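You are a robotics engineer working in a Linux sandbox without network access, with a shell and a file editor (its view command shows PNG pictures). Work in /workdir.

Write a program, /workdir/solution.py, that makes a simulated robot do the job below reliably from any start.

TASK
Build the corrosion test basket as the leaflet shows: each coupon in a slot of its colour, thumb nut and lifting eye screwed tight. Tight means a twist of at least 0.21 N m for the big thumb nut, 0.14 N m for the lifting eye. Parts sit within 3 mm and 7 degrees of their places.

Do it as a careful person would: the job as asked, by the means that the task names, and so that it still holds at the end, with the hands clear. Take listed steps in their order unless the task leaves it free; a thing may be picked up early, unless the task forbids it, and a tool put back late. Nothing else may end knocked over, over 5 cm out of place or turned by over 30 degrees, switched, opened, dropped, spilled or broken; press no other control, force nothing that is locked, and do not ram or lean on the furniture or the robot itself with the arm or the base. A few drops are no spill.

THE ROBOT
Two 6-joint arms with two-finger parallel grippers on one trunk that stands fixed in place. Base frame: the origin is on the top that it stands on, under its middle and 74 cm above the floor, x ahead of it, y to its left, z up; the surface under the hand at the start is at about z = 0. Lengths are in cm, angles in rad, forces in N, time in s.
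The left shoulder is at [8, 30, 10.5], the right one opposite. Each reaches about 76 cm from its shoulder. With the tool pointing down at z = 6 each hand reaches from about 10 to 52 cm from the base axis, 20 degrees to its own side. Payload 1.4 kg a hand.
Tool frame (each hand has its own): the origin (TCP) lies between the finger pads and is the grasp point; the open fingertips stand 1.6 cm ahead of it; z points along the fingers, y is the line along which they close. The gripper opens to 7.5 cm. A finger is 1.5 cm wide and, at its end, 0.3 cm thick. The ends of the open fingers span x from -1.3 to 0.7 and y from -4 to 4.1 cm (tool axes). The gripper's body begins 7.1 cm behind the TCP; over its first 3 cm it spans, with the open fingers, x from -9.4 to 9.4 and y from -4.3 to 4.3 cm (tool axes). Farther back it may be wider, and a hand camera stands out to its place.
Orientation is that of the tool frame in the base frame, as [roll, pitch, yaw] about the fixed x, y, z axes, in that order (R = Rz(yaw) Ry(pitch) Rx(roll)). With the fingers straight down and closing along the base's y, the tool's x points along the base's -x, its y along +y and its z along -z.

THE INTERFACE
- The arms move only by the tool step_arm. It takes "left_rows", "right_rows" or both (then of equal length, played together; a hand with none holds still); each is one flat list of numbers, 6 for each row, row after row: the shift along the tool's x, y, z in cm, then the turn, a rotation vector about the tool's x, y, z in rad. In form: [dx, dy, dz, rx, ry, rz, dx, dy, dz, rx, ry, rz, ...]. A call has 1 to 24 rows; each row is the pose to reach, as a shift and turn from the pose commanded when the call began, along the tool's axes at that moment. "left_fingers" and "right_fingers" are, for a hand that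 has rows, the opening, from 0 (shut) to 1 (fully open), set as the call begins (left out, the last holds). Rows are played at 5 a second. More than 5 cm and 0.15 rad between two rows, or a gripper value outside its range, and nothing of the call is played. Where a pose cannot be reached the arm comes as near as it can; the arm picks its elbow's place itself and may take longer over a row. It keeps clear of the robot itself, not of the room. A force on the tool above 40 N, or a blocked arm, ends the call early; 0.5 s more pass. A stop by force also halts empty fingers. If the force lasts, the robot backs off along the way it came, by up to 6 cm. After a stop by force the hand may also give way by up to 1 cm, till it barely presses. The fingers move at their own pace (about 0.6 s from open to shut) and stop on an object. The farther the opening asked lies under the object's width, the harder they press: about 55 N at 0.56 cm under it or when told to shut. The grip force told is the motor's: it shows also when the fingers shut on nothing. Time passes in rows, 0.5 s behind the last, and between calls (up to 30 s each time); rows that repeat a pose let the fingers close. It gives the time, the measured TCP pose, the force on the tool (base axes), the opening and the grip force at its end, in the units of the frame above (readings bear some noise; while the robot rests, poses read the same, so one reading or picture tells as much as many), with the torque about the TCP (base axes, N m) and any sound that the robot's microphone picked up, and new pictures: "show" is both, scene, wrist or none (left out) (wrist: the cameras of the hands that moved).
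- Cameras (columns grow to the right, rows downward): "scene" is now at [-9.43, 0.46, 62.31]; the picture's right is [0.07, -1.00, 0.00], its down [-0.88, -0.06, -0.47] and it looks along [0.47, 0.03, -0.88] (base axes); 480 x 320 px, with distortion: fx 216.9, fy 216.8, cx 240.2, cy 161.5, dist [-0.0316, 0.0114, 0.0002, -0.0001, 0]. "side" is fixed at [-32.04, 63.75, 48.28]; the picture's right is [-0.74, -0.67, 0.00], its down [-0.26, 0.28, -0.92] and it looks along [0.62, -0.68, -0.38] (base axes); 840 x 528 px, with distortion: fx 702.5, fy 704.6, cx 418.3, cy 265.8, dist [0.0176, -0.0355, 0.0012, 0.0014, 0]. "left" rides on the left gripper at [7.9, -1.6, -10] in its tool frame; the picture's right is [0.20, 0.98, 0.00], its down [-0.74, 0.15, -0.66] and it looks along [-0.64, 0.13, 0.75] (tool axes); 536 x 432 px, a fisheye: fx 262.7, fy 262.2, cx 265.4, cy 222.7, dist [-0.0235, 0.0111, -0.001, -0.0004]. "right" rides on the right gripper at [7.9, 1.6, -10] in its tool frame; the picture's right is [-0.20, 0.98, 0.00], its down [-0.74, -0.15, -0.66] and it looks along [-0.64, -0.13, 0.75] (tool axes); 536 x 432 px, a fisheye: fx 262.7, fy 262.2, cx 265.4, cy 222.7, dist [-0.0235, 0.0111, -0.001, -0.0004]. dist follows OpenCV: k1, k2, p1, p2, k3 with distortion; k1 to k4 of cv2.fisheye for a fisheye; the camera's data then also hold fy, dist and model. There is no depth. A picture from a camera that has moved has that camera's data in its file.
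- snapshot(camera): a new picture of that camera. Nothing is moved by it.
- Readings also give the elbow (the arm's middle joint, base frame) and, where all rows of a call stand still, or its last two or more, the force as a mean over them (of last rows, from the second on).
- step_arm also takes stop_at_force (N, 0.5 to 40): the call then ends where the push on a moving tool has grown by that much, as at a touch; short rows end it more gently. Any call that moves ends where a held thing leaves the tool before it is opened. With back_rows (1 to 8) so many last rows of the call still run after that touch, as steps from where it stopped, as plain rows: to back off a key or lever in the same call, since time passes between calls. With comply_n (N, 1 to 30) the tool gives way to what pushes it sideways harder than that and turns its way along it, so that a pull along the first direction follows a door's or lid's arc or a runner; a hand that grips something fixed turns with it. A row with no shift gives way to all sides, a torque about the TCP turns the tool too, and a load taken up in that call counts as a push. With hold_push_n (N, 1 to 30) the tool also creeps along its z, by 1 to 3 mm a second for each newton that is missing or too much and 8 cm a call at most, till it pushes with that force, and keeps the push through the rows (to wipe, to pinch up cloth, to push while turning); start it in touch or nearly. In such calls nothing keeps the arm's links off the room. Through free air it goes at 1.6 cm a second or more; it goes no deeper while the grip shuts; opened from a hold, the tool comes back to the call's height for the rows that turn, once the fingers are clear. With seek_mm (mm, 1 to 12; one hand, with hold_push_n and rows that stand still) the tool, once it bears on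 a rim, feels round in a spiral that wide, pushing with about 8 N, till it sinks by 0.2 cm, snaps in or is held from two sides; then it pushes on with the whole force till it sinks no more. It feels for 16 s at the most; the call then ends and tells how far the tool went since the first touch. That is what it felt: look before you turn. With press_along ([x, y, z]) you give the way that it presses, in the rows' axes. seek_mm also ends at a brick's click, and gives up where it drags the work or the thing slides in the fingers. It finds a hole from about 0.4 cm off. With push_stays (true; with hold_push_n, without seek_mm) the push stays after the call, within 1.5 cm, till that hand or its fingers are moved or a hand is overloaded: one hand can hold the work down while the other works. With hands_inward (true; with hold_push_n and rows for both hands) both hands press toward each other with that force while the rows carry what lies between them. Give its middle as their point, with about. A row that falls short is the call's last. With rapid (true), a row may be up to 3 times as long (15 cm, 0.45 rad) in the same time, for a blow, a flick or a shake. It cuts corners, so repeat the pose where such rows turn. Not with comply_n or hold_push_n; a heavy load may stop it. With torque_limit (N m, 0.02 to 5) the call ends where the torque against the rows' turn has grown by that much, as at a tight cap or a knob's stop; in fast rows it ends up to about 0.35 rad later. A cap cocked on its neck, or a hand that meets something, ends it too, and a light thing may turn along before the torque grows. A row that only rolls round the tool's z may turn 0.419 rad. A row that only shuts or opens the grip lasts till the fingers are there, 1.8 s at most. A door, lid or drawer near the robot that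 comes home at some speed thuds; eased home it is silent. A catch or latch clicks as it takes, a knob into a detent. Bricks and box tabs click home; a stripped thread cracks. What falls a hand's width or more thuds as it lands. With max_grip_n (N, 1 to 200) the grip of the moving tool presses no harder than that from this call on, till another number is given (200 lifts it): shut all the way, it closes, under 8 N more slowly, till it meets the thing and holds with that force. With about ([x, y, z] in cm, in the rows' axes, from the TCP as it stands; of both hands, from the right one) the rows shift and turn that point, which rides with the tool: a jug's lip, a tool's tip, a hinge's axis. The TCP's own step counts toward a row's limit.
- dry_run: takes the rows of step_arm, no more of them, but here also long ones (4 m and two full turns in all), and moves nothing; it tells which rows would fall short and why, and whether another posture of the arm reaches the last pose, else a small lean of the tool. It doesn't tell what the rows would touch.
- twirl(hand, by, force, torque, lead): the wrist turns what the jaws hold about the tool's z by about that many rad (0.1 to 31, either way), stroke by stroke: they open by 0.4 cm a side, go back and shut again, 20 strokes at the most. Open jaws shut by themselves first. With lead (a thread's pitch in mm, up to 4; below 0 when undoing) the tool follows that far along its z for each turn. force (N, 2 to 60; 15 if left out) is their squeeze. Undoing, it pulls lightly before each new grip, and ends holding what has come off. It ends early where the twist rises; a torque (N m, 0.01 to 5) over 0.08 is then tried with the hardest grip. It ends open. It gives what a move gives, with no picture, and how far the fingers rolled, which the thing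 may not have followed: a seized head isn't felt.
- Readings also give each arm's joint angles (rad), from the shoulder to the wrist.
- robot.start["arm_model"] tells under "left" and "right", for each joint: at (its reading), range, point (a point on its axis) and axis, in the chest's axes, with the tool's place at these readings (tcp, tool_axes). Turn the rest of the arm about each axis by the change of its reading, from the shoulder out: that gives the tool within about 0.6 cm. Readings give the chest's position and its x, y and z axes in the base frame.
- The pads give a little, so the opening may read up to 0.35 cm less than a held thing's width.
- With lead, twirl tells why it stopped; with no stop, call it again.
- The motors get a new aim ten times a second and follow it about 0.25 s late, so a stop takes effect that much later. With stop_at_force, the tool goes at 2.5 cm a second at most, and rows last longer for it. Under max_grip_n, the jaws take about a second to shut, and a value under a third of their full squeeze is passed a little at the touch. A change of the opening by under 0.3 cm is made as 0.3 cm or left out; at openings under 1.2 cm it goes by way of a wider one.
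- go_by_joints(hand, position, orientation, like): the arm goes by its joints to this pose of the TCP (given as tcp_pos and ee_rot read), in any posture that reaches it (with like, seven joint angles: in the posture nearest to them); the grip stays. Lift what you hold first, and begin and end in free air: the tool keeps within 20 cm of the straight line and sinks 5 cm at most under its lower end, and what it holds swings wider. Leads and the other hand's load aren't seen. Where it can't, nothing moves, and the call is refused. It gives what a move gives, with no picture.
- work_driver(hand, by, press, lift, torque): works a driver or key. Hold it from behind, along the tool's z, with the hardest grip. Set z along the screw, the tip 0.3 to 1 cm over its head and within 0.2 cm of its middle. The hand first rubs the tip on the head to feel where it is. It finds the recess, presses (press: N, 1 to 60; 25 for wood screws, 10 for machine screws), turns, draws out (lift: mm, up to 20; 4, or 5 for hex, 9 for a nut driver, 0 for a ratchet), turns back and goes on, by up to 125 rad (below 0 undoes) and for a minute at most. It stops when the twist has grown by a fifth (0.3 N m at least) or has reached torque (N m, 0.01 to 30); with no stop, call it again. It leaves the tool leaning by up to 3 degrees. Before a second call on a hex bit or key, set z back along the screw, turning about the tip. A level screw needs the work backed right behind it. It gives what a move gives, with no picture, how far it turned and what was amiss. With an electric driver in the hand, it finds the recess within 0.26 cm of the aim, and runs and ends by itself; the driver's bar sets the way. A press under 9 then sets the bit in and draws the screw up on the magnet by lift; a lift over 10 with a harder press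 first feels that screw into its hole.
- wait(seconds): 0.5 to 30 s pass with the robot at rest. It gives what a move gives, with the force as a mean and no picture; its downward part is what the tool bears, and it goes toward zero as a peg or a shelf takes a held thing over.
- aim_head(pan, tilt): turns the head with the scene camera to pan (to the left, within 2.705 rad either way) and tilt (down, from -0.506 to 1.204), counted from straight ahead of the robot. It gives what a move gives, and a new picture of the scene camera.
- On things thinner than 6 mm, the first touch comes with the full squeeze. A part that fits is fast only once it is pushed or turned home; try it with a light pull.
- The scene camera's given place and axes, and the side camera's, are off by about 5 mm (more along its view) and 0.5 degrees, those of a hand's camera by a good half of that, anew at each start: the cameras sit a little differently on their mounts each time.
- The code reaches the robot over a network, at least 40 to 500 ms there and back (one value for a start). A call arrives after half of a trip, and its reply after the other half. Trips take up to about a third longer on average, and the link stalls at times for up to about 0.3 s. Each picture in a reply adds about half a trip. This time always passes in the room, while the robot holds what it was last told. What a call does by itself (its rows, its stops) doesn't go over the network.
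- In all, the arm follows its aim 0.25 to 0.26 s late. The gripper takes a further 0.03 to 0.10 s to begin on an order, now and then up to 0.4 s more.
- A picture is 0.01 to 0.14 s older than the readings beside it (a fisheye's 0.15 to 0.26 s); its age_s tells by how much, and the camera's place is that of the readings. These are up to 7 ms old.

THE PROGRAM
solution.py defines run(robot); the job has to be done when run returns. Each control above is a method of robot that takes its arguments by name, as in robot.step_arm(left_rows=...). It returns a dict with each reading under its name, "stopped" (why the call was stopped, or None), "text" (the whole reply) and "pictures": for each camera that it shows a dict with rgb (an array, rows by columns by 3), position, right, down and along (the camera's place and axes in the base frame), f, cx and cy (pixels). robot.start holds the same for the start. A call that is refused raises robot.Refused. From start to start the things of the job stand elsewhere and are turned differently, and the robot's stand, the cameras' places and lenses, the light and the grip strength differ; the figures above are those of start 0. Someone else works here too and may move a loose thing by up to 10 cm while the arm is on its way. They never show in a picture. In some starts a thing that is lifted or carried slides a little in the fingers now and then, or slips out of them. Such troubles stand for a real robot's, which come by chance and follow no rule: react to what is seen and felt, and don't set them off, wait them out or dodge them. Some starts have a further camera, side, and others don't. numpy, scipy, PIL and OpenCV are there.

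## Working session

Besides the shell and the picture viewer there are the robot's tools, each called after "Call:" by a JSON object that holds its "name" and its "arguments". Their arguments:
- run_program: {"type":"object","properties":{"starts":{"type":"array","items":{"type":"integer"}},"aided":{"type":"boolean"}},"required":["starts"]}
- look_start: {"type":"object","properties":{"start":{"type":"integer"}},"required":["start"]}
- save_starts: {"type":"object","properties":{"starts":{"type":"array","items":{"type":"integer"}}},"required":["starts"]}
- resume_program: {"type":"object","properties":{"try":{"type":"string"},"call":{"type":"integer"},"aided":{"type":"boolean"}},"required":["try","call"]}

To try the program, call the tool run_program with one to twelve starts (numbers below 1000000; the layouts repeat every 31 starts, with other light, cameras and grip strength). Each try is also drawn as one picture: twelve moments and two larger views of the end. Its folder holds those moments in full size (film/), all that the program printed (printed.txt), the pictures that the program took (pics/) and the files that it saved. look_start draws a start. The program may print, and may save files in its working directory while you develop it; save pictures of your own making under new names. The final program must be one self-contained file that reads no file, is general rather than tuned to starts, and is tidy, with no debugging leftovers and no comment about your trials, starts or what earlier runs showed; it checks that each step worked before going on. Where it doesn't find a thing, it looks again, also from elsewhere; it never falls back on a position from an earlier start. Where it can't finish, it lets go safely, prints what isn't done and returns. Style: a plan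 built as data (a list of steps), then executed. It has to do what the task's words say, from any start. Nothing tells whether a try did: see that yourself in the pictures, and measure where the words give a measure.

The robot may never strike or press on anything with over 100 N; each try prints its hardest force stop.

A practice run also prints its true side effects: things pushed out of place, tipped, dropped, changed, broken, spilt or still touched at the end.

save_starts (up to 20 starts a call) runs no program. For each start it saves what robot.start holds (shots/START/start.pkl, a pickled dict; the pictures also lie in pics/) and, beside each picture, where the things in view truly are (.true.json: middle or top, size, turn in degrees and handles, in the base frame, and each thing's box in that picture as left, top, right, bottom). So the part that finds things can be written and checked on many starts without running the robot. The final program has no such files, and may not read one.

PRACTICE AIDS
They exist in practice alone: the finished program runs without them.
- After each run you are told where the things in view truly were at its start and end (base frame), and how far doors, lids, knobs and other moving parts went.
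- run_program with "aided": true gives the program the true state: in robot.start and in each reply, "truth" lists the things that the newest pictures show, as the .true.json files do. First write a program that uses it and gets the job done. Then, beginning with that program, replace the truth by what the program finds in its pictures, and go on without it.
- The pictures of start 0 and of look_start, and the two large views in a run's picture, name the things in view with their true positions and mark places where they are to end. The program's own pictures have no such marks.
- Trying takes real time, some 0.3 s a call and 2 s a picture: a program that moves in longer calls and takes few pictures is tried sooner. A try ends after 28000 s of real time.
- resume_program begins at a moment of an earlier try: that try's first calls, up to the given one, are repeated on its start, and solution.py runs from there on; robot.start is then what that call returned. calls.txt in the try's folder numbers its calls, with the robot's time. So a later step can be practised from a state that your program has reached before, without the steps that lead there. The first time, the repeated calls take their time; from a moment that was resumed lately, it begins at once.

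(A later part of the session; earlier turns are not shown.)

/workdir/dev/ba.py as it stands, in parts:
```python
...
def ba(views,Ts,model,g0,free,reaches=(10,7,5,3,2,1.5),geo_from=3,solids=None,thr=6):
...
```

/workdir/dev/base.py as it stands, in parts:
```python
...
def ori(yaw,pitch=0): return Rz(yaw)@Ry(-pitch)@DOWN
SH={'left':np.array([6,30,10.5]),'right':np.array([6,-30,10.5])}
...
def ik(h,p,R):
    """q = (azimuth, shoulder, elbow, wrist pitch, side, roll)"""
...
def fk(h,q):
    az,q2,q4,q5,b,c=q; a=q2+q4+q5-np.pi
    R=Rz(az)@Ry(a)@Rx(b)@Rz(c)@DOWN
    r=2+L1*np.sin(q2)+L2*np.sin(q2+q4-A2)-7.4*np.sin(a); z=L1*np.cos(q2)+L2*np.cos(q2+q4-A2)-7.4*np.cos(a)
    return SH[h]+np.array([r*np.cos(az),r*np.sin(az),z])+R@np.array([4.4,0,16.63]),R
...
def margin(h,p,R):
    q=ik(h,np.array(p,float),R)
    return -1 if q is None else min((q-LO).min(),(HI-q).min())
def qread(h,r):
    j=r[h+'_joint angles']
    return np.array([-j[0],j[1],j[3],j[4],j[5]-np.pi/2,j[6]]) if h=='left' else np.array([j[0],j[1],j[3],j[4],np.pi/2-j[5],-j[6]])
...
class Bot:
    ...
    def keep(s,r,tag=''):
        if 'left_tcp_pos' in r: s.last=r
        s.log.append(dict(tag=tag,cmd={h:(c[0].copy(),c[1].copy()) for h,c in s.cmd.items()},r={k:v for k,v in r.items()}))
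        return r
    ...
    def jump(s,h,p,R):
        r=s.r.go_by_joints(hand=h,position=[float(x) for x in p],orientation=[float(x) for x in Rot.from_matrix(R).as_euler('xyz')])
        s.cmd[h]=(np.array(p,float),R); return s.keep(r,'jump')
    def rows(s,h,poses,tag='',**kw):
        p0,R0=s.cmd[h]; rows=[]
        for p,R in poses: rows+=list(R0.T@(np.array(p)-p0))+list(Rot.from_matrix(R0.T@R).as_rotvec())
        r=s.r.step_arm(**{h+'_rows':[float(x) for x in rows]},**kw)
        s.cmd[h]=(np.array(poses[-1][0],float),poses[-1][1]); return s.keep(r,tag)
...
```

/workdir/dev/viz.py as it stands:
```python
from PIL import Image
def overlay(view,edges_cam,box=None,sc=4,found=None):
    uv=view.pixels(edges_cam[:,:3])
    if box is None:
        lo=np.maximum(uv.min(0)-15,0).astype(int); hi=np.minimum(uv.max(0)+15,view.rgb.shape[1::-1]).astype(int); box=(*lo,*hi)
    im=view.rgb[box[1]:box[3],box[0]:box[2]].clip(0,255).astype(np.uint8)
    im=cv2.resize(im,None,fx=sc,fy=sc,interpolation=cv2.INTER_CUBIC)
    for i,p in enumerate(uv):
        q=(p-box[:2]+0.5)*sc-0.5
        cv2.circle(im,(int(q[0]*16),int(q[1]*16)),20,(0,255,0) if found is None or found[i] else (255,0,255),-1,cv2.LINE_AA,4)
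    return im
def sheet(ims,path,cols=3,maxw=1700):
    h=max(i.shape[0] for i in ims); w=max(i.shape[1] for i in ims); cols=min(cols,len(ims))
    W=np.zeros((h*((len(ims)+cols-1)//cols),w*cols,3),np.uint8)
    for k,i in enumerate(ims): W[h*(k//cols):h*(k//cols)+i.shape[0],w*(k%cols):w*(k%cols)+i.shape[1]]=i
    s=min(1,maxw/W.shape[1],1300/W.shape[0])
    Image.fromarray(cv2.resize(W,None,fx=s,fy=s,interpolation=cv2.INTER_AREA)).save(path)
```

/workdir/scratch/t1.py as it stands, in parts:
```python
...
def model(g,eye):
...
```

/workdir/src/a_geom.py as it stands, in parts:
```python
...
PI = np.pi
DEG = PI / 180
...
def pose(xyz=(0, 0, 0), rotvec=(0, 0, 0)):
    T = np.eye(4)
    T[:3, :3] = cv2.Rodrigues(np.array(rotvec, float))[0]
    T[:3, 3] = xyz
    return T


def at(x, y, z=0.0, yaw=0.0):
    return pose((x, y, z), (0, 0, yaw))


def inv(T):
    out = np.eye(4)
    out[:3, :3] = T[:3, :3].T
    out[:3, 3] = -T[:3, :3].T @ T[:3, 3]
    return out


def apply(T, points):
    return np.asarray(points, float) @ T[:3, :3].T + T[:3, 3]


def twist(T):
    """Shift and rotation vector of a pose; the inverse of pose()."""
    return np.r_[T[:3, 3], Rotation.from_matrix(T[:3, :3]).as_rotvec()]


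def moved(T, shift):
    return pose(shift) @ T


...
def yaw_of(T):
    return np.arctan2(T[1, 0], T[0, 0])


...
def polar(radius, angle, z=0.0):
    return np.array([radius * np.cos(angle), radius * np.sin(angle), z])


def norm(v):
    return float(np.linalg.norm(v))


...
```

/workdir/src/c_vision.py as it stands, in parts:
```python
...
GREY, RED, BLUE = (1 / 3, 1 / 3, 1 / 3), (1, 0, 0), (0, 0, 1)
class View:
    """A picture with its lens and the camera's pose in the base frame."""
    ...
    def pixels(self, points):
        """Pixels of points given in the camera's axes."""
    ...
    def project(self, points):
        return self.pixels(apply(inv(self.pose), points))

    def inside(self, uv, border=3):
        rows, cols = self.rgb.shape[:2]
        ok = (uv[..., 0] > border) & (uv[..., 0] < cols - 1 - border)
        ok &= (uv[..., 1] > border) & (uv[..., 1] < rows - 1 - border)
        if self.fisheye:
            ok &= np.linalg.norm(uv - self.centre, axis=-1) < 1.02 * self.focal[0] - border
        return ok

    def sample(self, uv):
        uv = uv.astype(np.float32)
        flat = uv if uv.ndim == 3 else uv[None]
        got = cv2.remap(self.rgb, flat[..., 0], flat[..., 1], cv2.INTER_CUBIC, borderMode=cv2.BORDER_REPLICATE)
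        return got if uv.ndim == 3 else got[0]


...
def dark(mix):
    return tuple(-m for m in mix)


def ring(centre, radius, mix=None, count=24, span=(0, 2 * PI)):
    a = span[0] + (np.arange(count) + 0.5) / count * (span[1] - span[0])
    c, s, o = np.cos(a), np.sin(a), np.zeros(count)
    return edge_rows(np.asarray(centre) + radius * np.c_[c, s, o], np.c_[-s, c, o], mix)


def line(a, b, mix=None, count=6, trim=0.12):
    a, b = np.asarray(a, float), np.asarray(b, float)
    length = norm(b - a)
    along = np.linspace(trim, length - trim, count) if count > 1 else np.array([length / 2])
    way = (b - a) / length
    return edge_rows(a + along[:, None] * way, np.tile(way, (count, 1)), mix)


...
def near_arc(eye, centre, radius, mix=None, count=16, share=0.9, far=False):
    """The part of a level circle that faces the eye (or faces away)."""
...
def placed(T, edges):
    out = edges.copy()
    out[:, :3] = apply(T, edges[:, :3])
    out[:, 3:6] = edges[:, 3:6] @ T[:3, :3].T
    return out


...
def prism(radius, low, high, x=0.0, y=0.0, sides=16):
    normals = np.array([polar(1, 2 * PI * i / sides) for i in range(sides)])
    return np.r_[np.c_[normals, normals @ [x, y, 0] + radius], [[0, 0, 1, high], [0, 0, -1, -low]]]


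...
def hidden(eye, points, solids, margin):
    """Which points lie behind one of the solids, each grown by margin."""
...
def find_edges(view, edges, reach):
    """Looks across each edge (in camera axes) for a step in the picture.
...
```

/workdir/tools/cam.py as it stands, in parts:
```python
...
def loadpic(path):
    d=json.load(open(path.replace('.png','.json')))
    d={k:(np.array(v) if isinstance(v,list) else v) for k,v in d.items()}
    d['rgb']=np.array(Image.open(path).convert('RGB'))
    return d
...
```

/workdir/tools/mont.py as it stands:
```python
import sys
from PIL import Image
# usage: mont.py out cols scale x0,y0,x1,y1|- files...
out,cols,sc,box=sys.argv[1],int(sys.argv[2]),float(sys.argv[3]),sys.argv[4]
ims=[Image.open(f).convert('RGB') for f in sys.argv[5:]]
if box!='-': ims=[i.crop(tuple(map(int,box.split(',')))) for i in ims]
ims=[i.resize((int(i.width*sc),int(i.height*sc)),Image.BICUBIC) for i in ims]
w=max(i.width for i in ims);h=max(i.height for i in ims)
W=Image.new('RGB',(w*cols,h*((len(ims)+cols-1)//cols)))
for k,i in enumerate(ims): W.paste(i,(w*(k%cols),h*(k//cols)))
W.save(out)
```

```bash
cd /workdir; cat > src/d_fit.py <<'E'
def visible_edges(view, model, T, screens):
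    """The model's edges at pose T that no screen (a solid in the base frame) hides, in the model's own axes."""
    edges = model(apply(inv(T), view.pose[:3, 3]))
    points = apply(T, edges[:, :3])
    return edges[view.inside(view.project(points)) & ~hidden(view.pose[:3, 3], points, screens, 0.12)]


def search(view, model, guesses, span, step, screens=(), blur=1.3):
    """Slides the model from each guess over a level grid. Returns the best pose and its score (0 to 1)."""
    smooth = cv2.GaussianBlur(view.rgb, (0, 0), blur)
    slope_u, slope_v = (cv2.Sobel(smooth, -1, *order, scale=1 / 8) for order in ((1, 0), (0, 1)))
    grid = np.arange(-round(span / step), round(span / step) + 1) * step
    shifts = np.array([(x, y, 0) for x in grid for y in grid if np.hypot(x, y) <= span + step / 2])
    to_camera, best = inv(view.pose), (guesses[0], 0.0)
    for guess in guesses:
        edges = placed(to_camera @ guess, visible_edges(view, model, guess, screens))
        if len(edges) < 8:
            continue
        points = edges[:, :3] + (shifts @ to_camera[:3, :3].T)[:, None]
        uv = view.pixels(points)
        along = view.pixels(edges[:, :3] + 0.01 * edges[:, 3:6]) - view.pixels(edges[:, :3])
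        along /= np.maximum(np.linalg.norm(along, axis=1, keepdims=True), 1e-9)
        u, v = uv[..., 0].astype(np.float32), uv[..., 1].astype(np.float32)
        du, dv = cv2.remap(slope_u, u, v, cv2.INTER_LINEAR), cv2.remap(slope_v, u, v, cv2.INTER_LINEAR)
        inward = du * along[:, 1:] - dv * along[:, :1]
        askew = np.sqrt(((du * along[:, :1] + dv * along[:, 1:]) ** 2).mean(2))
        height = np.where(edges[:, 9] > 0, np.sqrt((inward ** 2).mean(2)), (inward * edges[:, 6:9]).sum(2))
        score = (height / (np.abs(height) + 2 * askew + 3) * view.inside(uv)).mean(1)
        if score.max() > best[1]:
            best = moved(guess, shifts[score.argmax()]), float(score.max())
    return best


class Fit:
    """A model's pose after fitting, how well the picture fixes it, and the share of its edges that were found."""

    def __init__(self, T, information, share, count):
        self.pose, self.information, self.share, self.count = T, information, share, count


def fit(view, model, guess, spread, screens=(), reaches=(4, 3, 2, 1.5, 1.5), least_step=5.0, prior=None):
    """Moves the model onto the picture's edges; spread is how far it may lie off the prior, in its own axes."""
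    T, to_camera = guess, inv(view.pose)
    prior = guess if prior is None else prior
    stiffness = np.diag(1 / np.square(spread))
    for reach in reaches:
        edges = visible_edges(view, model, T, screens)
        if len(edges) < 6:
            return Fit(T, np.zeros((6, 6)), 0.0, 0)
        uv, normal, offset, height = find_edges(view, placed(to_camera @ T, edges), reach)
        nudged = [apply(to_camera @ T @ pose(d[:3], d[3:]), edges[:, :3]) for d in np.eye(6) * 1e-4]
        J = np.stack([((view.pixels(p) - uv) * normal).sum(1) for p in nudged], 1) / 1e-4
        trust = np.where(height > least_step, height / (height + 3 * least_step), 0) / 0.35 ** 2
        pull = stiffness @ twist(inv(T) @ prior)
        d, scale = np.zeros(6), reach / 2
        for _ in range(5):
            weight = trust / (1 + ((offset - J @ d) / scale) ** 2) ** 2
            information = J.T @ (weight[:, None] * J)
            d = np.linalg.solve(information + stiffness, J.T @ (weight * offset) + pull)
            scale = max(0.85 * scale, reach / 3)
        T = T @ pose(d[:3], d[3:])
    found = (trust > 0) & (np.abs(offset - J @ d) < 0.6)
    return Fit(T, information, float(found.mean()), int(found.sum()))


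E
cat > scratch/t3.py <<'E'
exec(open('/workdir/dev/ba.py').read()); exec(open('/workdir/src/d_fit.py').read())
import pickle,time
def carrier(eye):
    z=1.83; E=[ring((0,0,1.8),5.6,RED,60),near_arc(eye,(0,0,0),5.6,None,20)]
    for k in range(6):
        a,b,w=2.454,4.747,.716
        e=np.r_[line((a,-w,z),(b,-w,z),dark(BLUE)),line((b,w,z),(a,w,z),dark(BLUE)),line((b,-w,z),(b,-.3,z),dark(BLUE),1),line((b,.3,z),(b,w,z),dark(BLUE),1),line((a,w,z),(a,.3,z),dark(BLUE),1),line((a,-.3,z),(a,-w,z),dark(BLUE),1)]
        E.append(placed(at(0,0,0,k*PI/3),e))
    for a in (90,210,330): E.append(ring(polar(4.6,a*DEG,z),.885,dark(GREY),16))
    E.append(ring(polar(4.2,270*DEG,z),.735,dark(BLUE),16))
    E.append(ring((0,0,3.6),.447,dark(GREY),12))
    E=np.concatenate(E)
    return E[~hidden(eye,E[:,:3],[prism(1.25,1.8,3.5)],0)]
out={}
for run,T0 in (('006_start3',at(20.8,18.8,0,-108*DEG)),('007_start11',at(18.5,9.8,0,75*DEG)),('007_start30',at(16.7,10.8,0,-127*DEG))):
    L=pickle.load(open(f'/workdir/runs/{run}/log.pkl','rb')); D=[]
    for l in L[:100]:
        r=l['r']
        if 'left_tcp_pos' not in r: continue
        for h,p in (r.get('pictures') or {}).items():
            v=View(p); t=time.time()
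            T,s=search(v,carrier,[T0],2.5,0.15)
            f=fit(v,carrier,T,[1,1,1,.1,.1,.1],reaches=(5,4,3,2,1.5,1.5,1.5))
            tw=twist(f.pose@inv(at(0,0,0,yaw_of(T0))))*[1,1,1,57.3,57.3,57.3]-np.r_[T0[:3,3],0,0,0]
            if run[:3]=='006' or len(D)%5==0: print(h[0],l['tag'],f'{s:.2f} {f.share:.2f}',tw,np.sqrt(np.diag(np.linalg.inv(f.information+1e-6*np.eye(6))))[[0,2,3]]*[1,1,57],round(time.time()-t,2))
            D.append(dict(h=h,r={k:x for k,x in r.items() if k!='pictures'},cam=v.pose,T=inv(v.pose)@f.pose,info=f.information,share=f.share,cmd=l['cmd'][h],T0=T0))
    out[run]=D
pickle.dump(out,open('/workdir/scratch/cal.pkl','wb'))
E
python3 scratch/t3.py
```

```text
l ax0 4 0.75 0.98 [ 0.444 -0.565  0.058 -0.913 -1.616 -1.042] [0.005 0.012 0.127] 0.13
l ax0 8 0.77 1.00 [ 0.48  -0.469  0.036 -0.804 -1.578 -0.789] [0.005 0.013 0.141] 0.08
l ax0 4 0.73 1.00 [ 0.432 -0.529  0.054 -0.831 -1.564 -0.933] [0.005 0.013 0.143] 0.08
l ax0 0 0.75 1.00 [ 0.351 -0.591  0.11  -0.921 -1.564 -1.071] [0.005 0.012 0.138] 0.09
l ax0 -4 0.75 0.95 [ 0.357 -0.484  0.101 -0.74  -1.619 -1.11 ] [0.005 0.012 0.132] 0.08
l ax0 -8 0.75 0.93 [ 0.344 -0.579  0.104 -0.873 -1.447 -1.011] [0.005 0.013 0.129] 0.09
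l ax0 -4 0.74 0.94 [ 0.405 -0.531  0.106 -0.947 -1.534 -0.887] [0.005 0.013 0.129] 0.09
l ax0 0 0.77 0.94 [ 0.419 -0.471  0.107 -0.811 -1.498 -0.749] [0.005 0.012 0.129] 0.09
l ax1 4 0.77 0.95 [ 0.467 -0.467  0.084 -1.018 -1.647 -0.775] [0.005 0.012 0.128] 0.09
l ax1 8 0.76 0.96 [ 0.442 -0.447  0.106 -0.862 -1.601 -0.775] [0.005 0.012 0.129] 0.09
l ax1 4 0.74 0.96 [ 0.391 -0.567  0.1   -0.886 -1.612 -0.988] [0.005 0.012 0.13 ] 0.08
l ax1 0 0.76 0.94 [ 0.327 -0.669  0.062 -0.897 -1.608 -1.031] [0.005 0.012 0.129] 0.09
l ax1 -4 0.74 0.95 [ 0.37  -0.589  0.065 -0.963 -1.518 -1.013] [0.005 0.012 0.128] 0.08
l ax1 -8 0.75 0.95 [ 0.445 -0.647  0.111 -0.92  -1.67  -1.022] [0.005 0.012 0.13 ] 0.09
l ax1 -4 0.76 0.98 [ 0.417 -0.51   0.081 -0.846 -1.553 -0.737] [0.005 0.012 0.128] 0.09
l ax1 0 0.78 0.97 [ 0.44  -0.461  0.092 -0.985 -1.589 -0.741] [0.005 0.012 0.127] 0.08
l ax2 4 0.75 0.97 [ 0.379 -0.429  0.106 -0.946 -1.578 -0.77 ] [0.005 0.012 0.129] 0.08
l ax2 8 0.75 0.97 [ 0.381 -0.436  0.116 -0.877 -1.512 -0.807] [0.005 0.012 0.13 ] 0.09
l ax2 4 0.77 0.98 [ 0.434 -0.51   0.078 -0.948 -1.647 -0.81 ] [0.005 0.012 0.129] 0.1
l ax2 0 0.77 0.95 [ 0.467 -0.511  0.067 -1.013 -1.617 -0.776] [0.005 0.012 0.128] 0.1
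l ax2 -4 0.75 0.97 [ 0.469 -0.543  0.088 -0.983 -1.681 -0.757] [0.005 0.012 0.125] 0.08
l ax2 -8 0.76 0.96 [ 0.443 -0.503  0.073 -1.032 -1.595 -0.76 ] [0.005 0.012 0.122] 0.09
l ax2 -4 0.75 0.96 [ 0.379 -0.482  0.088 -0.991 -1.533 -0.837] [0.005 0.011 0.123] 0.08
l ax2 0 0.74 0.95 [ 0.365 -0.425  0.131 -0.871 -1.536 -0.749] [0.005 0.012 0.126] 0.08
l cal left 0.56 0.99 [ 0.474 -0.81   0.929 -1.442 -1.074  0.476] [0.011 0.017 0.112] 0.08
l cal left 0.52 0.99 [ 0.327 -0.915  0.725 -1.456 -1.077  0.066] [0.006 0.011 0.095] 0.08
l cal left 0.66 0.97 [ 0.264 -1.183  0.535 -1.561 -0.866 -0.284] [0.008 0.013 0.125] 0.08
l cal left 0.65 0.99 [ 0.627 -0.904  0.594 -1.267 -1.198  0.092] [0.012 0.015 0.116] 0.07
l cal left 0.70 0.96 [ 0.438 -0.707  0.163 -0.975 -0.913 -0.628] [0.014 0.019 0.145] 0.09
l cal left 0.53 0.96 [ 0.419 -0.708  0.896 -0.719 -0.722  0.415] [0.023 0.019 0.102] 0.07
r cal right 0.61 0.92 [ 0.936 -1.436 -0.703 -2.191 -0.016 -0.989] [0.04  0.046 0.201] 0.07
r cal right 0.39 0.94 [ 0.978 -1.903 -1.007 -2.48   0.462 -1.094] [0.04  0.038 0.156] 0.06
l cal left 0.69 0.98 [ 0.811  0.964 -0.13   0.969  0.42   0.209] [0.007 0.019 0.128] 0.05
l cal left 0.67 0.98 [ 0.715  1.065 -0.306  1.331  0.484 -0.215] [0.007 0.025 0.128] 0.07
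l cal left 0.75 0.93 [ 0.878  0.74   0.32   0.986  0.627 -0.599] [0.009 0.017 0.174] 0.08
l cal left 0.72 0.97 [ 0.557  1.117  0.192  1.318  0.852 -0.443] [0.01  0.023 0.159] 0.07
l cal left 0.71 1.00 [ 0.423  0.524  0.006  1.077  0.698 -0.72 ] [0.012 0.014 0.121] 0.07
l cal left 0.68 0.98 [ 0.98   0.684  0.449  0.847  0.102 -0.474] [0.005 0.011 0.096] 0.07
r cal right 0.00 0.00 [0. 0. 0. 0. 0. 0.] [ 1000.  1000. 57000.] 0.01
r cal right 0.15 0.78 [ 1.197  0.715  1.24   2.023 -0.578 -1.362] [0.066 0.045 0.15 ] 0.07
```

```bash
cd /workdir; cat > scratch/t4.py <<'E'
import sys; sys.path.insert(0,'/workdir/dev')
import base as B
exec(open('/workdir/dev/ba.py').read())
import pickle
C=pickle.load(open('/workdir/scratch/cal.pkl','rb'))
def frames(h,q):
    T=at(*B.SH[h]); F=[]
    def add(T,ax): F.append((T[:3,3].copy(),T[:3,:3]@np.array(ax,float)))
    add(T,(0,0,1)); T=T@at(0,0,0,q[0])@at(2,0,0)
    add(T,(0,1,0)); T=T@pose(rotvec=(0,q[1],0))@at(0,0,26.4)
    add(T,(0,1,0)); T=T@pose(rotvec=(0,q[2]-PI/2,0))@at(24.5,0,6)
    add(T,(0,1,0)); T=T@pose(rotvec=(0,q[3]-PI/2,0))@at(0,0,-7.4)
    add(T,(1,0,0)); T=T@pose(rotvec=(q[4],0,0))
    add(T,(0,0,1)); T=T@at(0,0,0,q[5])@pose(rotvec=(0,PI,0))@at(4.4,0,16.63)
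    return F,T
def grav(h,q):
    F,T=frames(h,q); P=[f[0] for f in F]
    ms=[(1.5,(P[1]+P[2])/2,1),(1.0,(P[2]+P[3])/2,2),(.45,P[3],3),(.4,P[4],4),(.6,apply(T,[-4,0,-10]),5)]
    return np.array([sum(np.cross((c-F[j][0])/100,[0,0,-9.8*m])@F[j][1] for m,c,k in ms if k>=j) for j in range(6)])
for run in ('007_start11','007_start30'):
  for h in ('left',):
    D=[d for d in C[run] if d['h']==h and d['share']>.85]
    M=[]
    for d in D:
        p,R=B.pose(h,d['r']); T=np.eye(4); T[:3,:3]=R; T[:3,3]=p; d['tool']=T; d['q']=B.ik(h,p,R); M.append(twist(inv(T)@d['cam']))
        d['dq']=B.ik(h,*d['cmd'])-d['q']; d['g']=grav(h,d['q'])
    M=np.array(M); print(run,h,len(D),'mount',M.mean(0),M.std(0)); M0=pose(M.mean(0)[:3],M.mean(0)[3:])
    print('q diff',np.std([d['q']-B.qread(h,d['r']) for d in D],0))
    for name,use in (('off',[1,0,0,0]),('off+grav',[1,1,0,0]),('off+grav+lash',[1,1,1,0]),('all+scale',[1,1,1,1])):
        def res(x,raw=False):
            r=[]
            for d in D:
                q=d['q']+x[:6]+use[1]*x[15:21]*d['g']-use[2]*x[21:27]*np.clip(d['dq']/0.004,-1,1)+use[3]*x[27:33]*(d['q']-[0,.3,1.7,1,0,0])
                cam=frames(h,q)[1]@pose(x[6:9],x[9:12])@M0
                e=twist(inv(cam@d['T'])@d['T0']@at(*x[12:14],0,x[14]))
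                if raw: r.append(e); continue
                cov=np.linalg.inv(d['info'])+np.diag([.05,.05,.05,.002,.002,.002])**2
                r.append(np.linalg.cholesky(np.linalg.inv(cov)).T@e)
            if raw: return np.array(r)
            return np.r_[np.concatenate(r),x/np.r_[[.03]*6,[.2]*3,[.005]*3,.03,.03,.005,[.02]*6,[.01]*6,[.02]*6]]
        s=least_squares(res,np.zeros(33))
        print(name,'cost',round(s.cost),'rms',res(s.x,True).std(0)*[1,1,1,57,57,57])
        print('   off deg',s.x[:6]*57.3,'mount',s.x[6:9],s.x[9:12]*57.3); 
        if use[1]: print('   grav deg/Nm',s.x[15:21]*57.3,'lash',s.x[21:27]*57.3,'scale',s.x[27:33])
E
python3 scratch/t4.py
```

```text
007_start11 left 26 mount [  7.849  -1.622 -10.034  -0.601  -0.488   1.304] [0.021 0.018 0.015 0.001 0.001 0.001]
q diff [0.001 0.001 0.001 0.001 0.001 0.001]
off cost 261 rms [0.097 0.105 0.078 0.187 0.227 0.246]
   off deg [ 1.271  0.143  1.041  0.273 -0.728  0.067] mount [ 0.025 -0.264 -0.148] [-0.16   0.147  0.04 ]
off+grav cost 215 rms [0.078 0.095 0.078 0.139 0.192 0.245]
   off deg [ 1.221 -0.223 -1.224  0.657 -0.67   0.103] mount [ 0.057 -0.253  0.083] [-0.104  0.18   0.037]
   grav deg/Nm [-0.     0.066  0.37   0.509  0.263 -0.356] lash [0. 0. 0. 0. 0. 0.] scale [0. 0. 0. 0. 0. 0.]
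off+grav+lash cost 185 rms [0.073 0.088 0.073 0.104 0.193 0.207]
   off deg [ 1.177 -0.281 -0.513  0.477 -0.593  0.166] mount [ 0.053 -0.241  0.037] [-0.07   0.191  0.033]
   grav deg/Nm [-0.     0.078  0.253  0.615 -0.303 -0.525] lash [0.109 0.185 0.1   0.049 0.1   0.097] scale [0. 0. 0. 0. 0. 0.]
all+scale cost 174 rms [0.078 0.078 0.073 0.115 0.162 0.202]
   off deg [ 1.243  0.212 -1.48  -0.12  -0.566  0.121] mount [ 0.034 -0.232 -0.075] [-0.023  0.295  0.033]
   grav deg/Nm [ 0.     0.006  0.514  1.018 -0.867 -0.535] lash [0.112 0.179 0.094 0.058 0.092 0.054] scale [ 0.002  0.012 -0.     0.015  0.001 -0.002]
007_start30 left 26 mount [  7.842  -1.629 -10.053  -0.6    -0.489   1.305] [0.026 0.016 0.019 0.001 0.001 0.001]
q diff [0.001 0.001 0.001 0.001 0.001 0.001]
off cost 346 rms [0.057 0.113 0.112 0.226 0.198 0.238]
   off deg [-1.269 -0.067  0.992 -1.996 -0.487  0.459] mount [-0.208 -0.288 -0.196] [-0.302  0.037  0.033]
off+grav cost 258 rms [0.055 0.104 0.077 0.252 0.143 0.227]
   off deg [-1.315 -0.82   1.691 -1.391 -0.415  0.539] mount [-0.205 -0.299  0.088] [-0.245 -0.062  0.032]
   grav deg/Nm [ 0.     0.152 -0.223  1.105  1.431 -0.966] lash [0. 0. 0. 0. 0. 0.] scale [0. 0. 0. 0. 0. 0.]
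off+grav+lash cost 243 rms [0.047 0.1   0.077 0.246 0.156 0.221]
   off deg [-1.287 -0.841  1.704 -1.287 -0.43   0.444] mount [-0.195 -0.304  0.126] [-0.261 -0.065  0.036]
   grav deg/Nm [ 0.     0.16  -0.245  1.187  1.57  -0.776] lash [ 0.068 -0.059 -0.026 -0.019  0.022 -0.153] scale [0. 0. 0. 0. 0. 0.]
all+scale cost 230 rms [0.047 0.099 0.076 0.239 0.146 0.213]
   off deg [-1.134  0.121  1.549 -1.201 -0.422  0.371] mount [-0.17  -0.311  0.175] [-0.211  0.007  0.039]
   grav deg/Nm [ 0.     0.009 -0.221  1.198  1.664 -0.68 ] lash [ 0.077 -0.055 -0.028 -0.02   0.017 -0.147] scale [ 0.003  0.02  -0.001 -0.003  0.002 -0.003]
```

```bash
cd /workdir; cat > dev/e4.py <<'E'
def run(robot):
    b=Bot(robot)
    D=np.radians
    rng=np.random.default_rng(2)
    h='right'
    b.jump(h,[30,-30,16],ori(0,D(10)))
    band=np.array([5,10,12,12,10,8])*1e-3
    def Q(): return ik(h,*pose(h,b.last))
    def play(qs,tag): return b.rows(h,[fk(h,q) for q in qs],tag=tag)
    out=[]
    for k in range(5):
        while True:
            p=np.array([rng.uniform(18,40),rng.uniform(-35,-5),rng.uniform(12,16)]); R=ori(rng.uniform(-1,1.5),rng.uniform(0,.3))
            if margin(h,p,R)>0.08: break
        b.line(h,p,R,joint=True,hold=1,step=4.5,turn=.14)
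        def rec(name,q): out.append((k,name,Q()-q,pose(h,b.last)[0]-fk(h,q)[0],ik(h,*b.cmd[h])-Q()))
        q0=ik(h,p,R); rec('arrive',q0)
        for name,amps,rep in (('d1',np.linspace(3,0.3,12),1),('d2',np.linspace(2,0.4,8),2),('d3',np.linspace(4,0.5,8),1)):
            q=ik(h,p+rng.normal(0,.2,3),R)
            qs=[q+band*a*(-1)**i for i,a in enumerate(amps) for _ in range(rep)]+[q]
            play(qs,name); rec(name,q)
        q=ik(h,p+rng.normal(0,.2,3),R)
        for it in range(4):
            e=q-Q(); u=q+band*np.clip(e/0.002,-1,1)
            play([u,u,u,q],'inv'); rec(f'inv{it}',q)
        # ramps of each sign to read the band
        for s in (1,-1):
            for a in (1,1.5,2,2.5,3): 
                play([q+s*a*band]*2,'ramp'); rec(f'ramp{s*a}',q)
        robot.wait(seconds=3); r=b.keep(robot.wait(seconds=0.5)); rec('wait',q)
    pickle.dump(out,open('out.pkl','wb'))
E
cat dev/base.py dev/e4.py > solution.py
```

```text
(no output)
```

Call:
{"name": "run_program", "arguments": {"starts": [7]}}

```text
start 7: the program crashed; ended at 4 s after 3 calls; force stops 0; side effects: none; picture: runs/008_start7/film.png
truly, at the start (base frame, cm): basket foot middle [25.0, 2.0, 7.4], turned 177.0 degrees; slotted carrier middle [18.4, 19.9, 1.8], turned 110.0 degrees; keeper disc middle [39.5, 11.8, 1.2], turned 5.0 degrees; copper coupon middle [24.5, -10.5, 3.9], turned -89.0 degrees; brass coupon middle [41.3, -10.2, 3.9], turned -89.0 degrees; steel coupon middle [32.9, -10.4, 3.9], turned -89.0 degrees; copper coupon middle [37.1, -10.3, 3.9], turned -89.0 degrees; brass coupon middle [28.7, -10.4, 3.9], turned -89.0 degrees; steel coupon middle [45.5, -10.2, 3.9], turned -89.0 degrees; guard rod middle [37.2, -16.5, 4.5], turned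 -89.0 degrees; guard rod middle [41.4, -16.4, 4.5], turned -89.0 degrees; guard rod middle [45.6, -16.4, 4.5], turned -89.0 degrees; spacer sleeve middle [18.9, -10.4, 2.0], turned 125.0 degrees; thick washer middle [24.6, -16.7, 3.1], turned -89.0 degrees; big thumb nut middle [36.6, 0.9, 0.7], turned 57.0 degrees; lifting eye middle [29.4, 13.2, 0.8], turned -167.0 degrees
truly, at the end (base frame, cm): basket foot middle [25.0, 2.0, 7.4], turned 177.0 degrees; slotted carrier middle [18.4, 19.9, 1.8], turned 110.0 degrees; keeper disc middle [39.5, 11.8, 1.2], turned 5.0 degrees; copper coupon middle [24.5, -10.5, 3.9], turned -89.0 degrees; brass coupon middle [41.3, -10.2, 3.9], turned -89.0 degrees; steel coupon middle [32.9, -10.4, 3.9], turned -89.0 degrees; copper coupon middle [37.1, -10.3, 3.9], turned -89.0 degrees; brass coupon middle [28.7, -10.4, 3.9], turned -89.0 degrees; steel coupon middle [45.5, -10.2, 3.9], turned -89.0 degrees; guard rod middle [37.2, -16.5, 4.5], turned -89.0 degrees; guard rod middle [41.4, -16.4, 4.5], turned -89.0 degrees; guard rod middle [45.6, -16.4, 4.5], turned -89.0 degrees; spacer sleeve middle [18.9, -10.4, 2.0], turned 125.0 degrees; thick washer middle [24.6, -16.7, 3.1], turned -89.0 degrees; big thumb nut middle [36.6, 0.9, 0.7], turned 57.0 degrees; lifting eye middle [29.4, 13.2, 0.8], turned -167.0 degrees
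Traceback (most recent call last):
  File "solution.py", line 84, in run
    play(qs,name); rec(name,q)
    ~~~~^^^^^^^^^
  File "solution.py", line 72, in play
    def play(qs,tag): return b.rows(h,[fk(h,q) for q in qs],tag=tag)
                             ~~~~~~^^^^^^^^^^^^^^^^^^^^^^^^^^^^^^^^^
  File "solution.py", line 50, in rows
    r=s.r.step_arm(**{h+'_rows':[float(x) for x in rows]},**kw)
Refused: row 2 steps farther than a row can; nothing moved
```

```bash
cd /workdir; python3 - <<'E'
import pickle,glob,numpy as np
np.set_printoptions(precision=2,suppress=True,linewidth=150)
o=pickle.load(open(sorted(glob.glob('runs/*/out.pkl'))[-1],'rb'))
for k,n,dq,dp,lag in o:
    if k<2 or (not n.startswith('ramp') and n not in('wait','arrive','inv1','inv2')): print(k,f'{n:9s}',np.round(dq*1000).astype(int),np.round(dp*10,1),np.round(lag*1000).astype(int) if n[0] in 'rw' else '')
E
```

```text
Traceback (most recent call last):
  File "<stdin>", line 3, in <module>
IndexError: list index out of range
```

```bash
cd /workdir; sed -i 's/qs=\[q+band\*a\*(-1)\*\*i/qs=[q+band*[1,1,-1,1,1,1]*a*(-1)**i/; s/np.linspace(4,0.5,8)/np.linspace(3.4,0.8,8)/' dev/e4.py; cat dev/base.py dev/e4.py > solution.py
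```

```text
(no output)
```

Call:
{"name": "run_program", "arguments": {"starts": [7]}}

```text
start 7: the program crashed; ended at 25 s after 15 calls; force stops 0; side effects: none; picture: runs/009_start7/film.png
truly, at the start (base frame, cm): basket foot middle [25.0, 2.0, 7.4], turned 177.0 degrees; slotted carrier middle [18.4, 19.9, 1.8], turned 110.0 degrees; keeper disc middle [39.5, 11.8, 1.2], turned 5.0 degrees; copper coupon middle [24.5, -10.5, 3.9], turned -89.0 degrees; brass coupon middle [41.3, -10.2, 3.9], turned -89.0 degrees; steel coupon middle [32.9, -10.4, 3.9], turned -89.0 degrees; copper coupon middle [37.1, -10.3, 3.9], turned -89.0 degrees; brass coupon middle [28.7, -10.4, 3.9], turned -89.0 degrees; steel coupon middle [45.5, -10.2, 3.9], turned -89.0 degrees; guard rod middle [37.2, -16.5, 4.5], turned -89.0 degrees; guard rod middle [41.4, -16.4, 4.5], turned -89.0 degrees; guard rod middle [45.6, -16.4, 4.5], turned -89.0 degrees; spacer sleeve middle [18.9, -10.4, 2.0], turned 125.0 degrees; thick washer middle [24.6, -16.7, 3.1], turned -89.0 degrees; big thumb nut middle [36.6, 0.9, 0.7], turned 57.0 degrees; lifting eye middle [29.4, 13.2, 0.8], turned -167.0 degrees
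truly, at the end (base frame, cm): basket foot middle [25.0, 2.0, 7.4], turned 177.0 degrees; slotted carrier middle [18.4, 19.9, 1.8], turned 110.0 degrees; keeper disc middle [39.5, 11.8, 1.2], turned 5.0 degrees; copper coupon middle [24.5, -10.5, 3.9], turned -89.0 degrees; brass coupon middle [41.3, -10.2, 3.9], turned -89.0 degrees; steel coupon middle [32.9, -10.4, 3.9], turned -89.0 degrees; copper coupon middle [37.1, -10.3, 3.9], turned -89.0 degrees; brass coupon middle [28.7, -10.4, 3.9], turned -89.0 degrees; steel coupon middle [45.5, -10.2, 3.9], turned -89.0 degrees; guard rod middle [37.2, -16.5, 4.5], turned -89.0 degrees; guard rod middle [41.4, -16.4, 4.5], turned -89.0 degrees; guard rod middle [45.6, -16.4, 4.5], turned -89.0 degrees; spacer sleeve middle [18.9, -10.4, 2.0], turned 125.0 degrees; thick washer middle [24.6, -16.7, 3.1], turned -89.0 degrees; big thumb nut middle [36.6, 0.9, 0.7], turned 57.0 degrees; lifting eye middle [29.4, 13.2, 0.8], turned -167.0 degrees
Traceback (most recent call last):
  File "solution.py", line 92, in run
    play([q+s*a*band]*2,'ramp'); rec(f'ramp{s*a}',q)
    ~~~~^^^^^^^^^^^^^^^^^^^^^^^
  File "solution.py", line 72, in play
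    def play(qs,tag): return b.rows(h,[fk(h,q) for q in qs],tag=tag)
                             ~~~~~~^^^^^^^^^^^^^^^^^^^^^^^^^^^^^^^^^
  File "solution.py", line 50, in rows
    r=s.r.step_arm(**{h+'_rows':[float(x) for x in rows]},**kw)
Refused: row 1 steps farther than a row can; nothing moved
```

```bash
cd /workdir; python3 - <<'E'
import pickle,glob,numpy as np
np.set_printoptions(precision=2,suppress=True,linewidth=150)
o=pickle.load(open(sorted(glob.glob('runs/*/out.pkl'))[-1],'rb'))
for k,n,dq,dp,lag in o:
    if k<2 or (not n.startswith('ramp') and n not in('wait','arrive','inv1','inv2')): print(k,f'{n:9s}',np.round(dq*1000).astype(int),np.round(dp*10,1),np.round(lag*1000).astype(int) if n[0] in 'rw' else '')
E
```

```text
Traceback (most recent call last):
  File "<stdin>", line 3, in <module>
IndexError: list index out of range
```

```bash
cd /workdir; sed -i 's/play(\[q+s\*a\*band\]\*2/play([q+s*a*band*[1,1,-1,1,1,1]]*2/; s/for a in (1,1.5,2,2.5,3)/for a in (1,2,3)/' dev/e4.py; cat dev/base.py dev/e4.py > solution.py
```

```text
(no output)
```

Call:
{"name": "run_program", "arguments": {"starts": [7]}}

```text
start 7: the program ran to its end; ended at 148 s after 81 calls; force stops 0; side effects: none; picture: runs/010_start7/film.png
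truly, at the start (base frame, cm): basket foot middle [25.0, 2.0, 7.4], turned 177.0 degrees; slotted carrier middle [18.4, 19.9, 1.8], turned 110.0 degrees; keeper disc middle [39.5, 11.8, 1.2], turned 5.0 degrees; copper coupon middle [24.5, -10.5, 3.9], turned -89.0 degrees; brass coupon middle [41.3, -10.2, 3.9], turned -89.0 degrees; steel coupon middle [32.9, -10.4, 3.9], turned -89.0 degrees; copper coupon middle [37.1, -10.3, 3.9], turned -89.0 degrees; brass coupon middle [28.7, -10.4, 3.9], turned -89.0 degrees; steel coupon middle [45.5, -10.2, 3.9], turned -89.0 degrees; guard rod middle [37.2, -16.5, 4.5], turned -89.0 degrees; guard rod middle [41.4, -16.4, 4.5], turned -89.0 degrees; guard rod middle [45.6, -16.4, 4.5], turned -89.0 degrees; spacer sleeve middle [18.9, -10.4, 2.0], turned 125.0 degrees; thick washer middle [24.6, -16.7, 3.1], turned -89.0 degrees; big thumb nut middle [36.6, 0.9, 0.7], turned 57.0 degrees; lifting eye middle [29.4, 13.2, 0.8], turned -167.0 degrees
truly, at the end (base frame, cm): basket foot middle [25.0, 2.0, 7.4], turned 177.0 degrees; slotted carrier middle [18.4, 19.9, 1.8], turned 110.0 degrees; keeper disc middle [39.5, 11.8, 1.2], turned 5.0 degrees; copper coupon middle [24.5, -10.5, 3.9], turned -89.0 degrees; brass coupon middle [41.3, -10.2, 3.9], turned -89.0 degrees; steel coupon middle [32.9, -10.4, 3.9], turned -89.0 degrees; copper coupon middle [37.1, -10.3, 3.9], turned -89.0 degrees; brass coupon middle [28.7, -10.4, 3.9], turned -89.0 degrees; steel coupon middle [45.5, -10.2, 3.9], turned -89.0 degrees; guard rod middle [37.2, -16.5, 4.5], turned -89.0 degrees; guard rod middle [41.4, -16.4, 4.5], turned -89.0 degrees; guard rod middle [45.6, -16.4, 4.5], turned -89.0 degrees; spacer sleeve middle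 [18.9, -10.4, 2.0], turned 125.0 degrees; thick washer middle [24.6, -16.7, 3.1], turned -89.0 degrees; big thumb nut middle [36.6, 0.9, 0.7], turned 57.0 degrees; lifting eye middle [29.4, 13.2, 0.8], turned -167.0 degrees
```

```bash
cd /workdir; python3 - <<'E'
import pickle,glob,numpy as np
np.set_printoptions(precision=2,suppress=True,linewidth=150)
o=pickle.load(open(sorted(glob.glob('runs/*/out.pkl'))[-1],'rb'))
for k,n,dq,dp,lag in o:
    if k<2 or (not n.startswith('ramp') and n not in('wait','arrive','inv1','inv2')): print(k,f'{n:9s}',np.round(dq*1000).astype(int),np.round(dp*10,1),np.round(lag*1000).astype(int) if n[0] in 'rw' else '')
E
```

```text
0 arrive    [ -5  13 -10  -7  12   8] [3.9 1.5 0.4] 
0 d1        [ 3  3 -2  4 -1 -5] [-0.3  0.5  0.1] 
0 d2        [ 3  3  0  2 -1 -5] [-0.1  0.5 -0.5] 
0 d3        [-2  0 -2  1  3  4] [-0.   0.1  0.4] 
0 inv0      [-1  6 -2  5 -1  1] [-0.4 -0.4 -0.4] 
0 inv1      [ 2 -4  4 -2  0  1] [-0.7  0.3 -0.4] 
0 inv2      [ 3  5 -3  3 -1 -7] [ 0.2  0.6 -0.2] 
0 inv3      [-1  3  0 -2  1  3] [ 0.4 -0.  -0.7] 
0 ramp1     [1 3 1 2 7 6] [-1.   1.1 -0.7] [  4   7 -13  10   3   2]
0 ramp2     [  8  13 -11  14  13  10] [-1.6  3.2  0.8] [  2   7 -13  10   7   6]
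0 ramp3     [ 14  26 -25  27  21  16] [-2.   5.4  2.1] [  1   4 -11   9   9   8]
0 ramp-1    [ 4 -7 10 -5 -2 -7] [-0.9  0.5 -1.5] [-9 -3  2 -7 -8 -1]
0 ramp-2    [ -1 -13  19 -16 -12 -12] [ 0.2 -1.9 -2.7] [-9 -7  5 -8 -8 -4]
0 ramp-3    [ -6 -24  32 -29 -20 -19] [ 0.8 -3.9 -4.4] [ -9  -6   4  -7 -10  -5]
0 wait      [ -7 -24  33 -29 -20 -21] [ 0.8 -4.  -4.5] [ -8  -6   3  -7 -10  -3]
1 arrive    [ -2 -13  17   3 -13 -15] [-4.3 -3.1 -0.8] 
1 d1        [-4  2  6 -3  4  1] [-0.5 -0.6 -1.8] 
1 d2        [ 0  1  0 -4  1 -2] [ 0.8  0.5 -0.4] 
1 d3        [ 3 -1  4 -4 -3 -4] [-0.1  0.4 -0.8] 
1 inv0      [ 1 -5  9 -3  0  0] [-1.6 -0.2 -1. ] 
1 inv1      [ 0 -2  2  4  0  0] [-1.5 -0.2 -0.1] 
1 inv2      [-1 -2  1 -3  0  0] [ 0.5 -0.2  0.4] 
1 inv3      [ 1 -2  2  6 -1 -1] [-2.1 -0.4 -0.1] 
1 ramp1     [ 2  4 -5 10  5  2] [-1.5  1.2  0.3] [ 3  6 -7  2  5  6]
1 ramp2     [  3  10 -14  18  13  12] [-1.6  2.3  1.2] [  7  10 -10   6   7   4]
1 ramp3     [ 12  17 -22  26  20  19] [-2.4  5.5  1.3] [  3  13 -14  10  10   5]
1 ramp-1    [ 1  1  4 -3 -2 -5] [-0.1  0.1 -1.2] [ -6 -11   8  -9  -8  -3]
1 ramp-2    [ -1  -7  16 -14 -12 -10] [-0.1 -2.  -2.2] [ -9 -13   8 -10  -8  -6]
1 ramp-3    [ -9 -18  26 -22 -21 -20] [ 0.5 -5.2 -1.8] [ -6 -12  10 -14  -9  -4]
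1 wait      [ -9 -18  26 -22 -23 -21] [ 0.4 -5.4 -1.9] [ -6 -12  10 -14  -7  -3]
2 d1        [ 1 -1  8 -4  1 -1] [-0.8  0.3 -1.7] 
2 d2        [-2  2  2 -5  4  2] [ 0.8  0.4 -1.1] 
2 d3        [ 4  0  3  2 -1 -3] [-1.5  0.7 -1. ] 
2 inv0      [ 1 -3 13 -4 -1 -4] [-2.1 -0.3 -2.5] 
2 inv3      [ 2  2  1  1 -2 -4] [-0.4  0.2 -0.6] 
3 d1        [ 2 -3  7 -1  0  0] [-1.3 -0.5 -0.7] 
3 d2        [-1  1  3  2  3  2] [-1.  -0.9 -1.1] 
3 d3        [-1  3  2  1  3  3] [-0.5 -0.4 -1.4] 
3 inv0      [ 4  4  7 -4 -1 -1] [-1.   0.5 -2.9] 
3 inv3      [ 4  2 -2  0 -1 -1] [-0.4  1.3  0.2] 
4 d1        [ 1 -1  6 -3 -1 -6] [-0.9  0.1 -1.3] 
4 d2        [ 3  0  5 -1 -2 -2] [-0.9  0.2 -1.2] 
4 d3        [ 1  1  4 -6  2 -2] [ 0.4  0.7 -1.2] 
4 inv0      [ 2 -1  6 -3  0 -3] [-0.9  0.4 -1.1] 
4 inv3      [ 1 -1  3 -2  0 -1] [-0.1  0.3 -0.4] 
```

```bash
cd /workdir; cat > scratch/t5.py <<'E'
exec(open('/workdir/dev/ba.py').read()); exec(open('/workdir/src/d_fit.py').read())
import pickle
ML=pose([7.85,-1.63,-10.04],[-0.6,-0.4885,1.3045]); S=np.diag([1,-1,1,1.]); MR=S@ML@np.diag([-1,1,1,1.])
print(ML[:3,:3].T,MR[:3,:3].T)
P='/workdir/runs/006_start3/pics/'
v=View(loadpic(P+'005_left.png'))
picks={'tip':[(7.49,1,592,120),(7.49,-1,167,45),(1.5,1,437,90),(1.5,-1,338,72)],
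'iknee':[(7.49,1,567,165),(1.5,1,418,135),(5.28,1,1358-840,152)],
'ibase':[(7.49,1,532,510),(1.5,1,380,500),(5.28,1,1318-840,508),(7.49,-1,97,540)],
'oknee':[(7.49,1,650,205),(7.49,-1,92,135),(1.5,1,487,187),(1.5,-1,292,170),(0,-1,1195-840,712-540),(0,1,1278-840,735-540)],
'oshoulder':[(7.49,1,800,400),(1.5,1,628,400),(1.5,-1,105,390),(5.28,1,1580-840,395),(0,1,1405-840,935-540)],
'padend':[(7.49,1,718,445),(5.28,1,1483-840,447),(1.5,1,498,435),(0,1,1268-840,970-540),(7.49,-1,27,368),(5.28,-1,967-840,388)],
'corner':[(1.5,-1,90,445),(0,-1,1012-840,1003-540)],
'rail':[(7.49,1,742,510),(5.28,1,1508-840,512),(1.5,1,520,510),(0,1,1280-840,1047-540)]}
for k,ob in picks.items():
    def res(x): return np.concatenate([v.pixels(apply(inv(ML),[x[0],s*(g/2+x[1]),x[2]]))-(np.array([140,160])+(np.array([a,b])+.5)/3-.5) for g,s,a,b in ob])
    s=least_squares(res,[0,0,-2],loss='soft_l1'); print(k,s.x,np.abs(s.fun).mean())
E
python3 scratch/t5.py; python3 tools/mont.py scratch/m.png 2 3.6 380,60,560,240 shots/0/pics/000_side.png shots/4/pics/000_side.png;  python3 tools/mont.py scratch/a.png 4 0.5 - shots/{2,4,5,6,7,8,9,10}/pics/000_side.png
```

```text
[[ 0.202  0.979 -0.   ]
 [-0.738  0.152 -0.657]
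 [-0.643  0.133  0.754]] [[-0.202  0.979  0.   ]
 [-0.738 -0.152 -0.657]
 [-0.643 -0.133  0.754]]
tip [0.683 0.078 1.201] 0.44657376952728356
iknee [-0.579  0.137  1.496] 0.5395888399544475
ibase [-5.157  0.353 -3.538] 3.3761678139060436
oknee [ 0.645  0.618 -1.349] 2.1296284781953028
oshoulder [ 0.183  2.582 -4.496] 2.954523097045737
padend [ 0.971  0.245 -5.697] 1.1818572116437405
corner [ 1.599  2.167 -6.765] 0.3424288251737764
rail [ 0.739  0.531 -6.485] 0.6107287473174381
```

View /workdir/scratch/a.png

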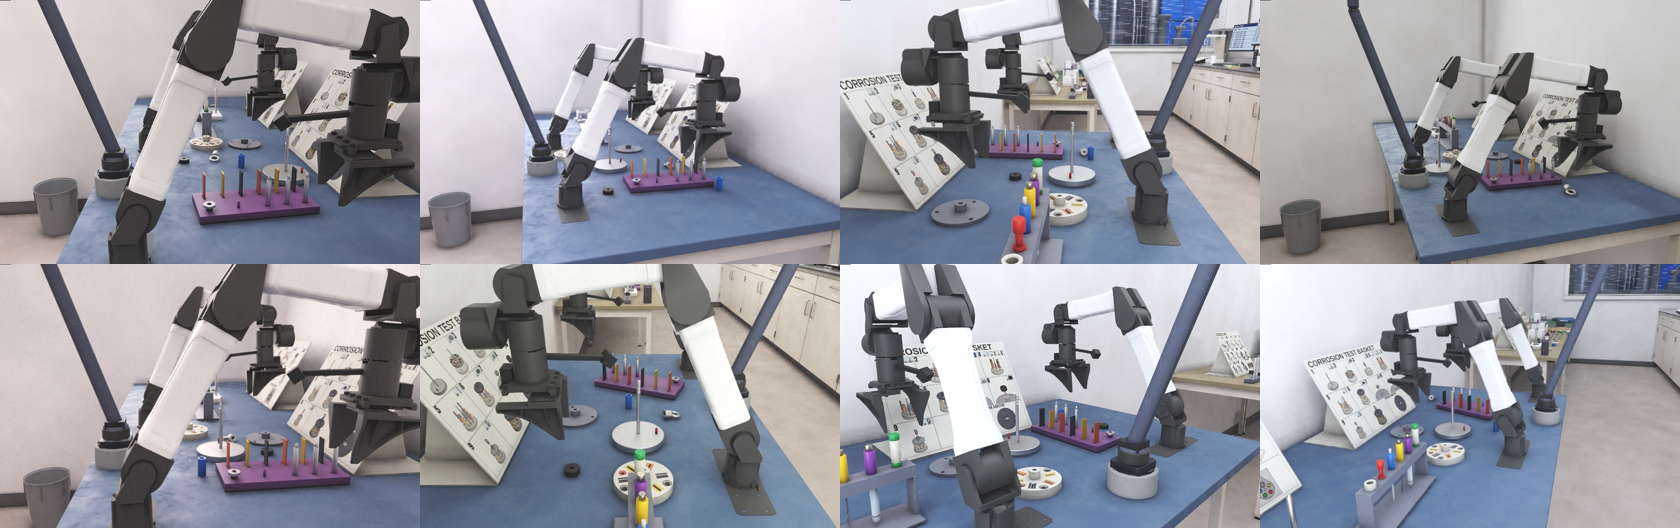

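```bash
cd /workdir; cat > scratch/t6.py <<'E'
import sys; sys.path.insert(0,'/workdir/dev')
import base as B,pickle
exec(open('/workdir/dev/ba.py').read())
ims=[]
for s,h,y in ((8,'left',3.75),(7,'right',-3.75),(5,'left',0)):
    st=pickle.load(open(f'/workdir/shots/{s}/start.pkl','rb')); p,R=B.pose(h,st); v=View(st['pictures']['side'])
    sc=20; X,Z=np.meshgrid(np.arange(-16,14,1/sc),np.arange(-28,4,1/sc))
    Pn=np.stack([X,np.full_like(X,y),Z],-1)@R.T+p
    im=(v.sample(v.project(Pn)).clip(0,255)/255)**.6*255; im=im.astype(np.uint8)
    for k in range(0,640,40): im[k,::5]=(255,0,0) if k==560 else 255
    for k in range(0,600,40): im[::5,k]=(255,0,0) if k==320 else 255
    ims.append(im); print(R.T@(v.pose[:3,3]-p))
sheet(ims,'/workdir/scratch/a.png',3,1800)
E
python3 scratch/t6.py
```

```text
[ 11.855  55.323 -31.931]
[ 30.296 -50.922 -18.248]
[ 20.174  65.79  -20.332]
```

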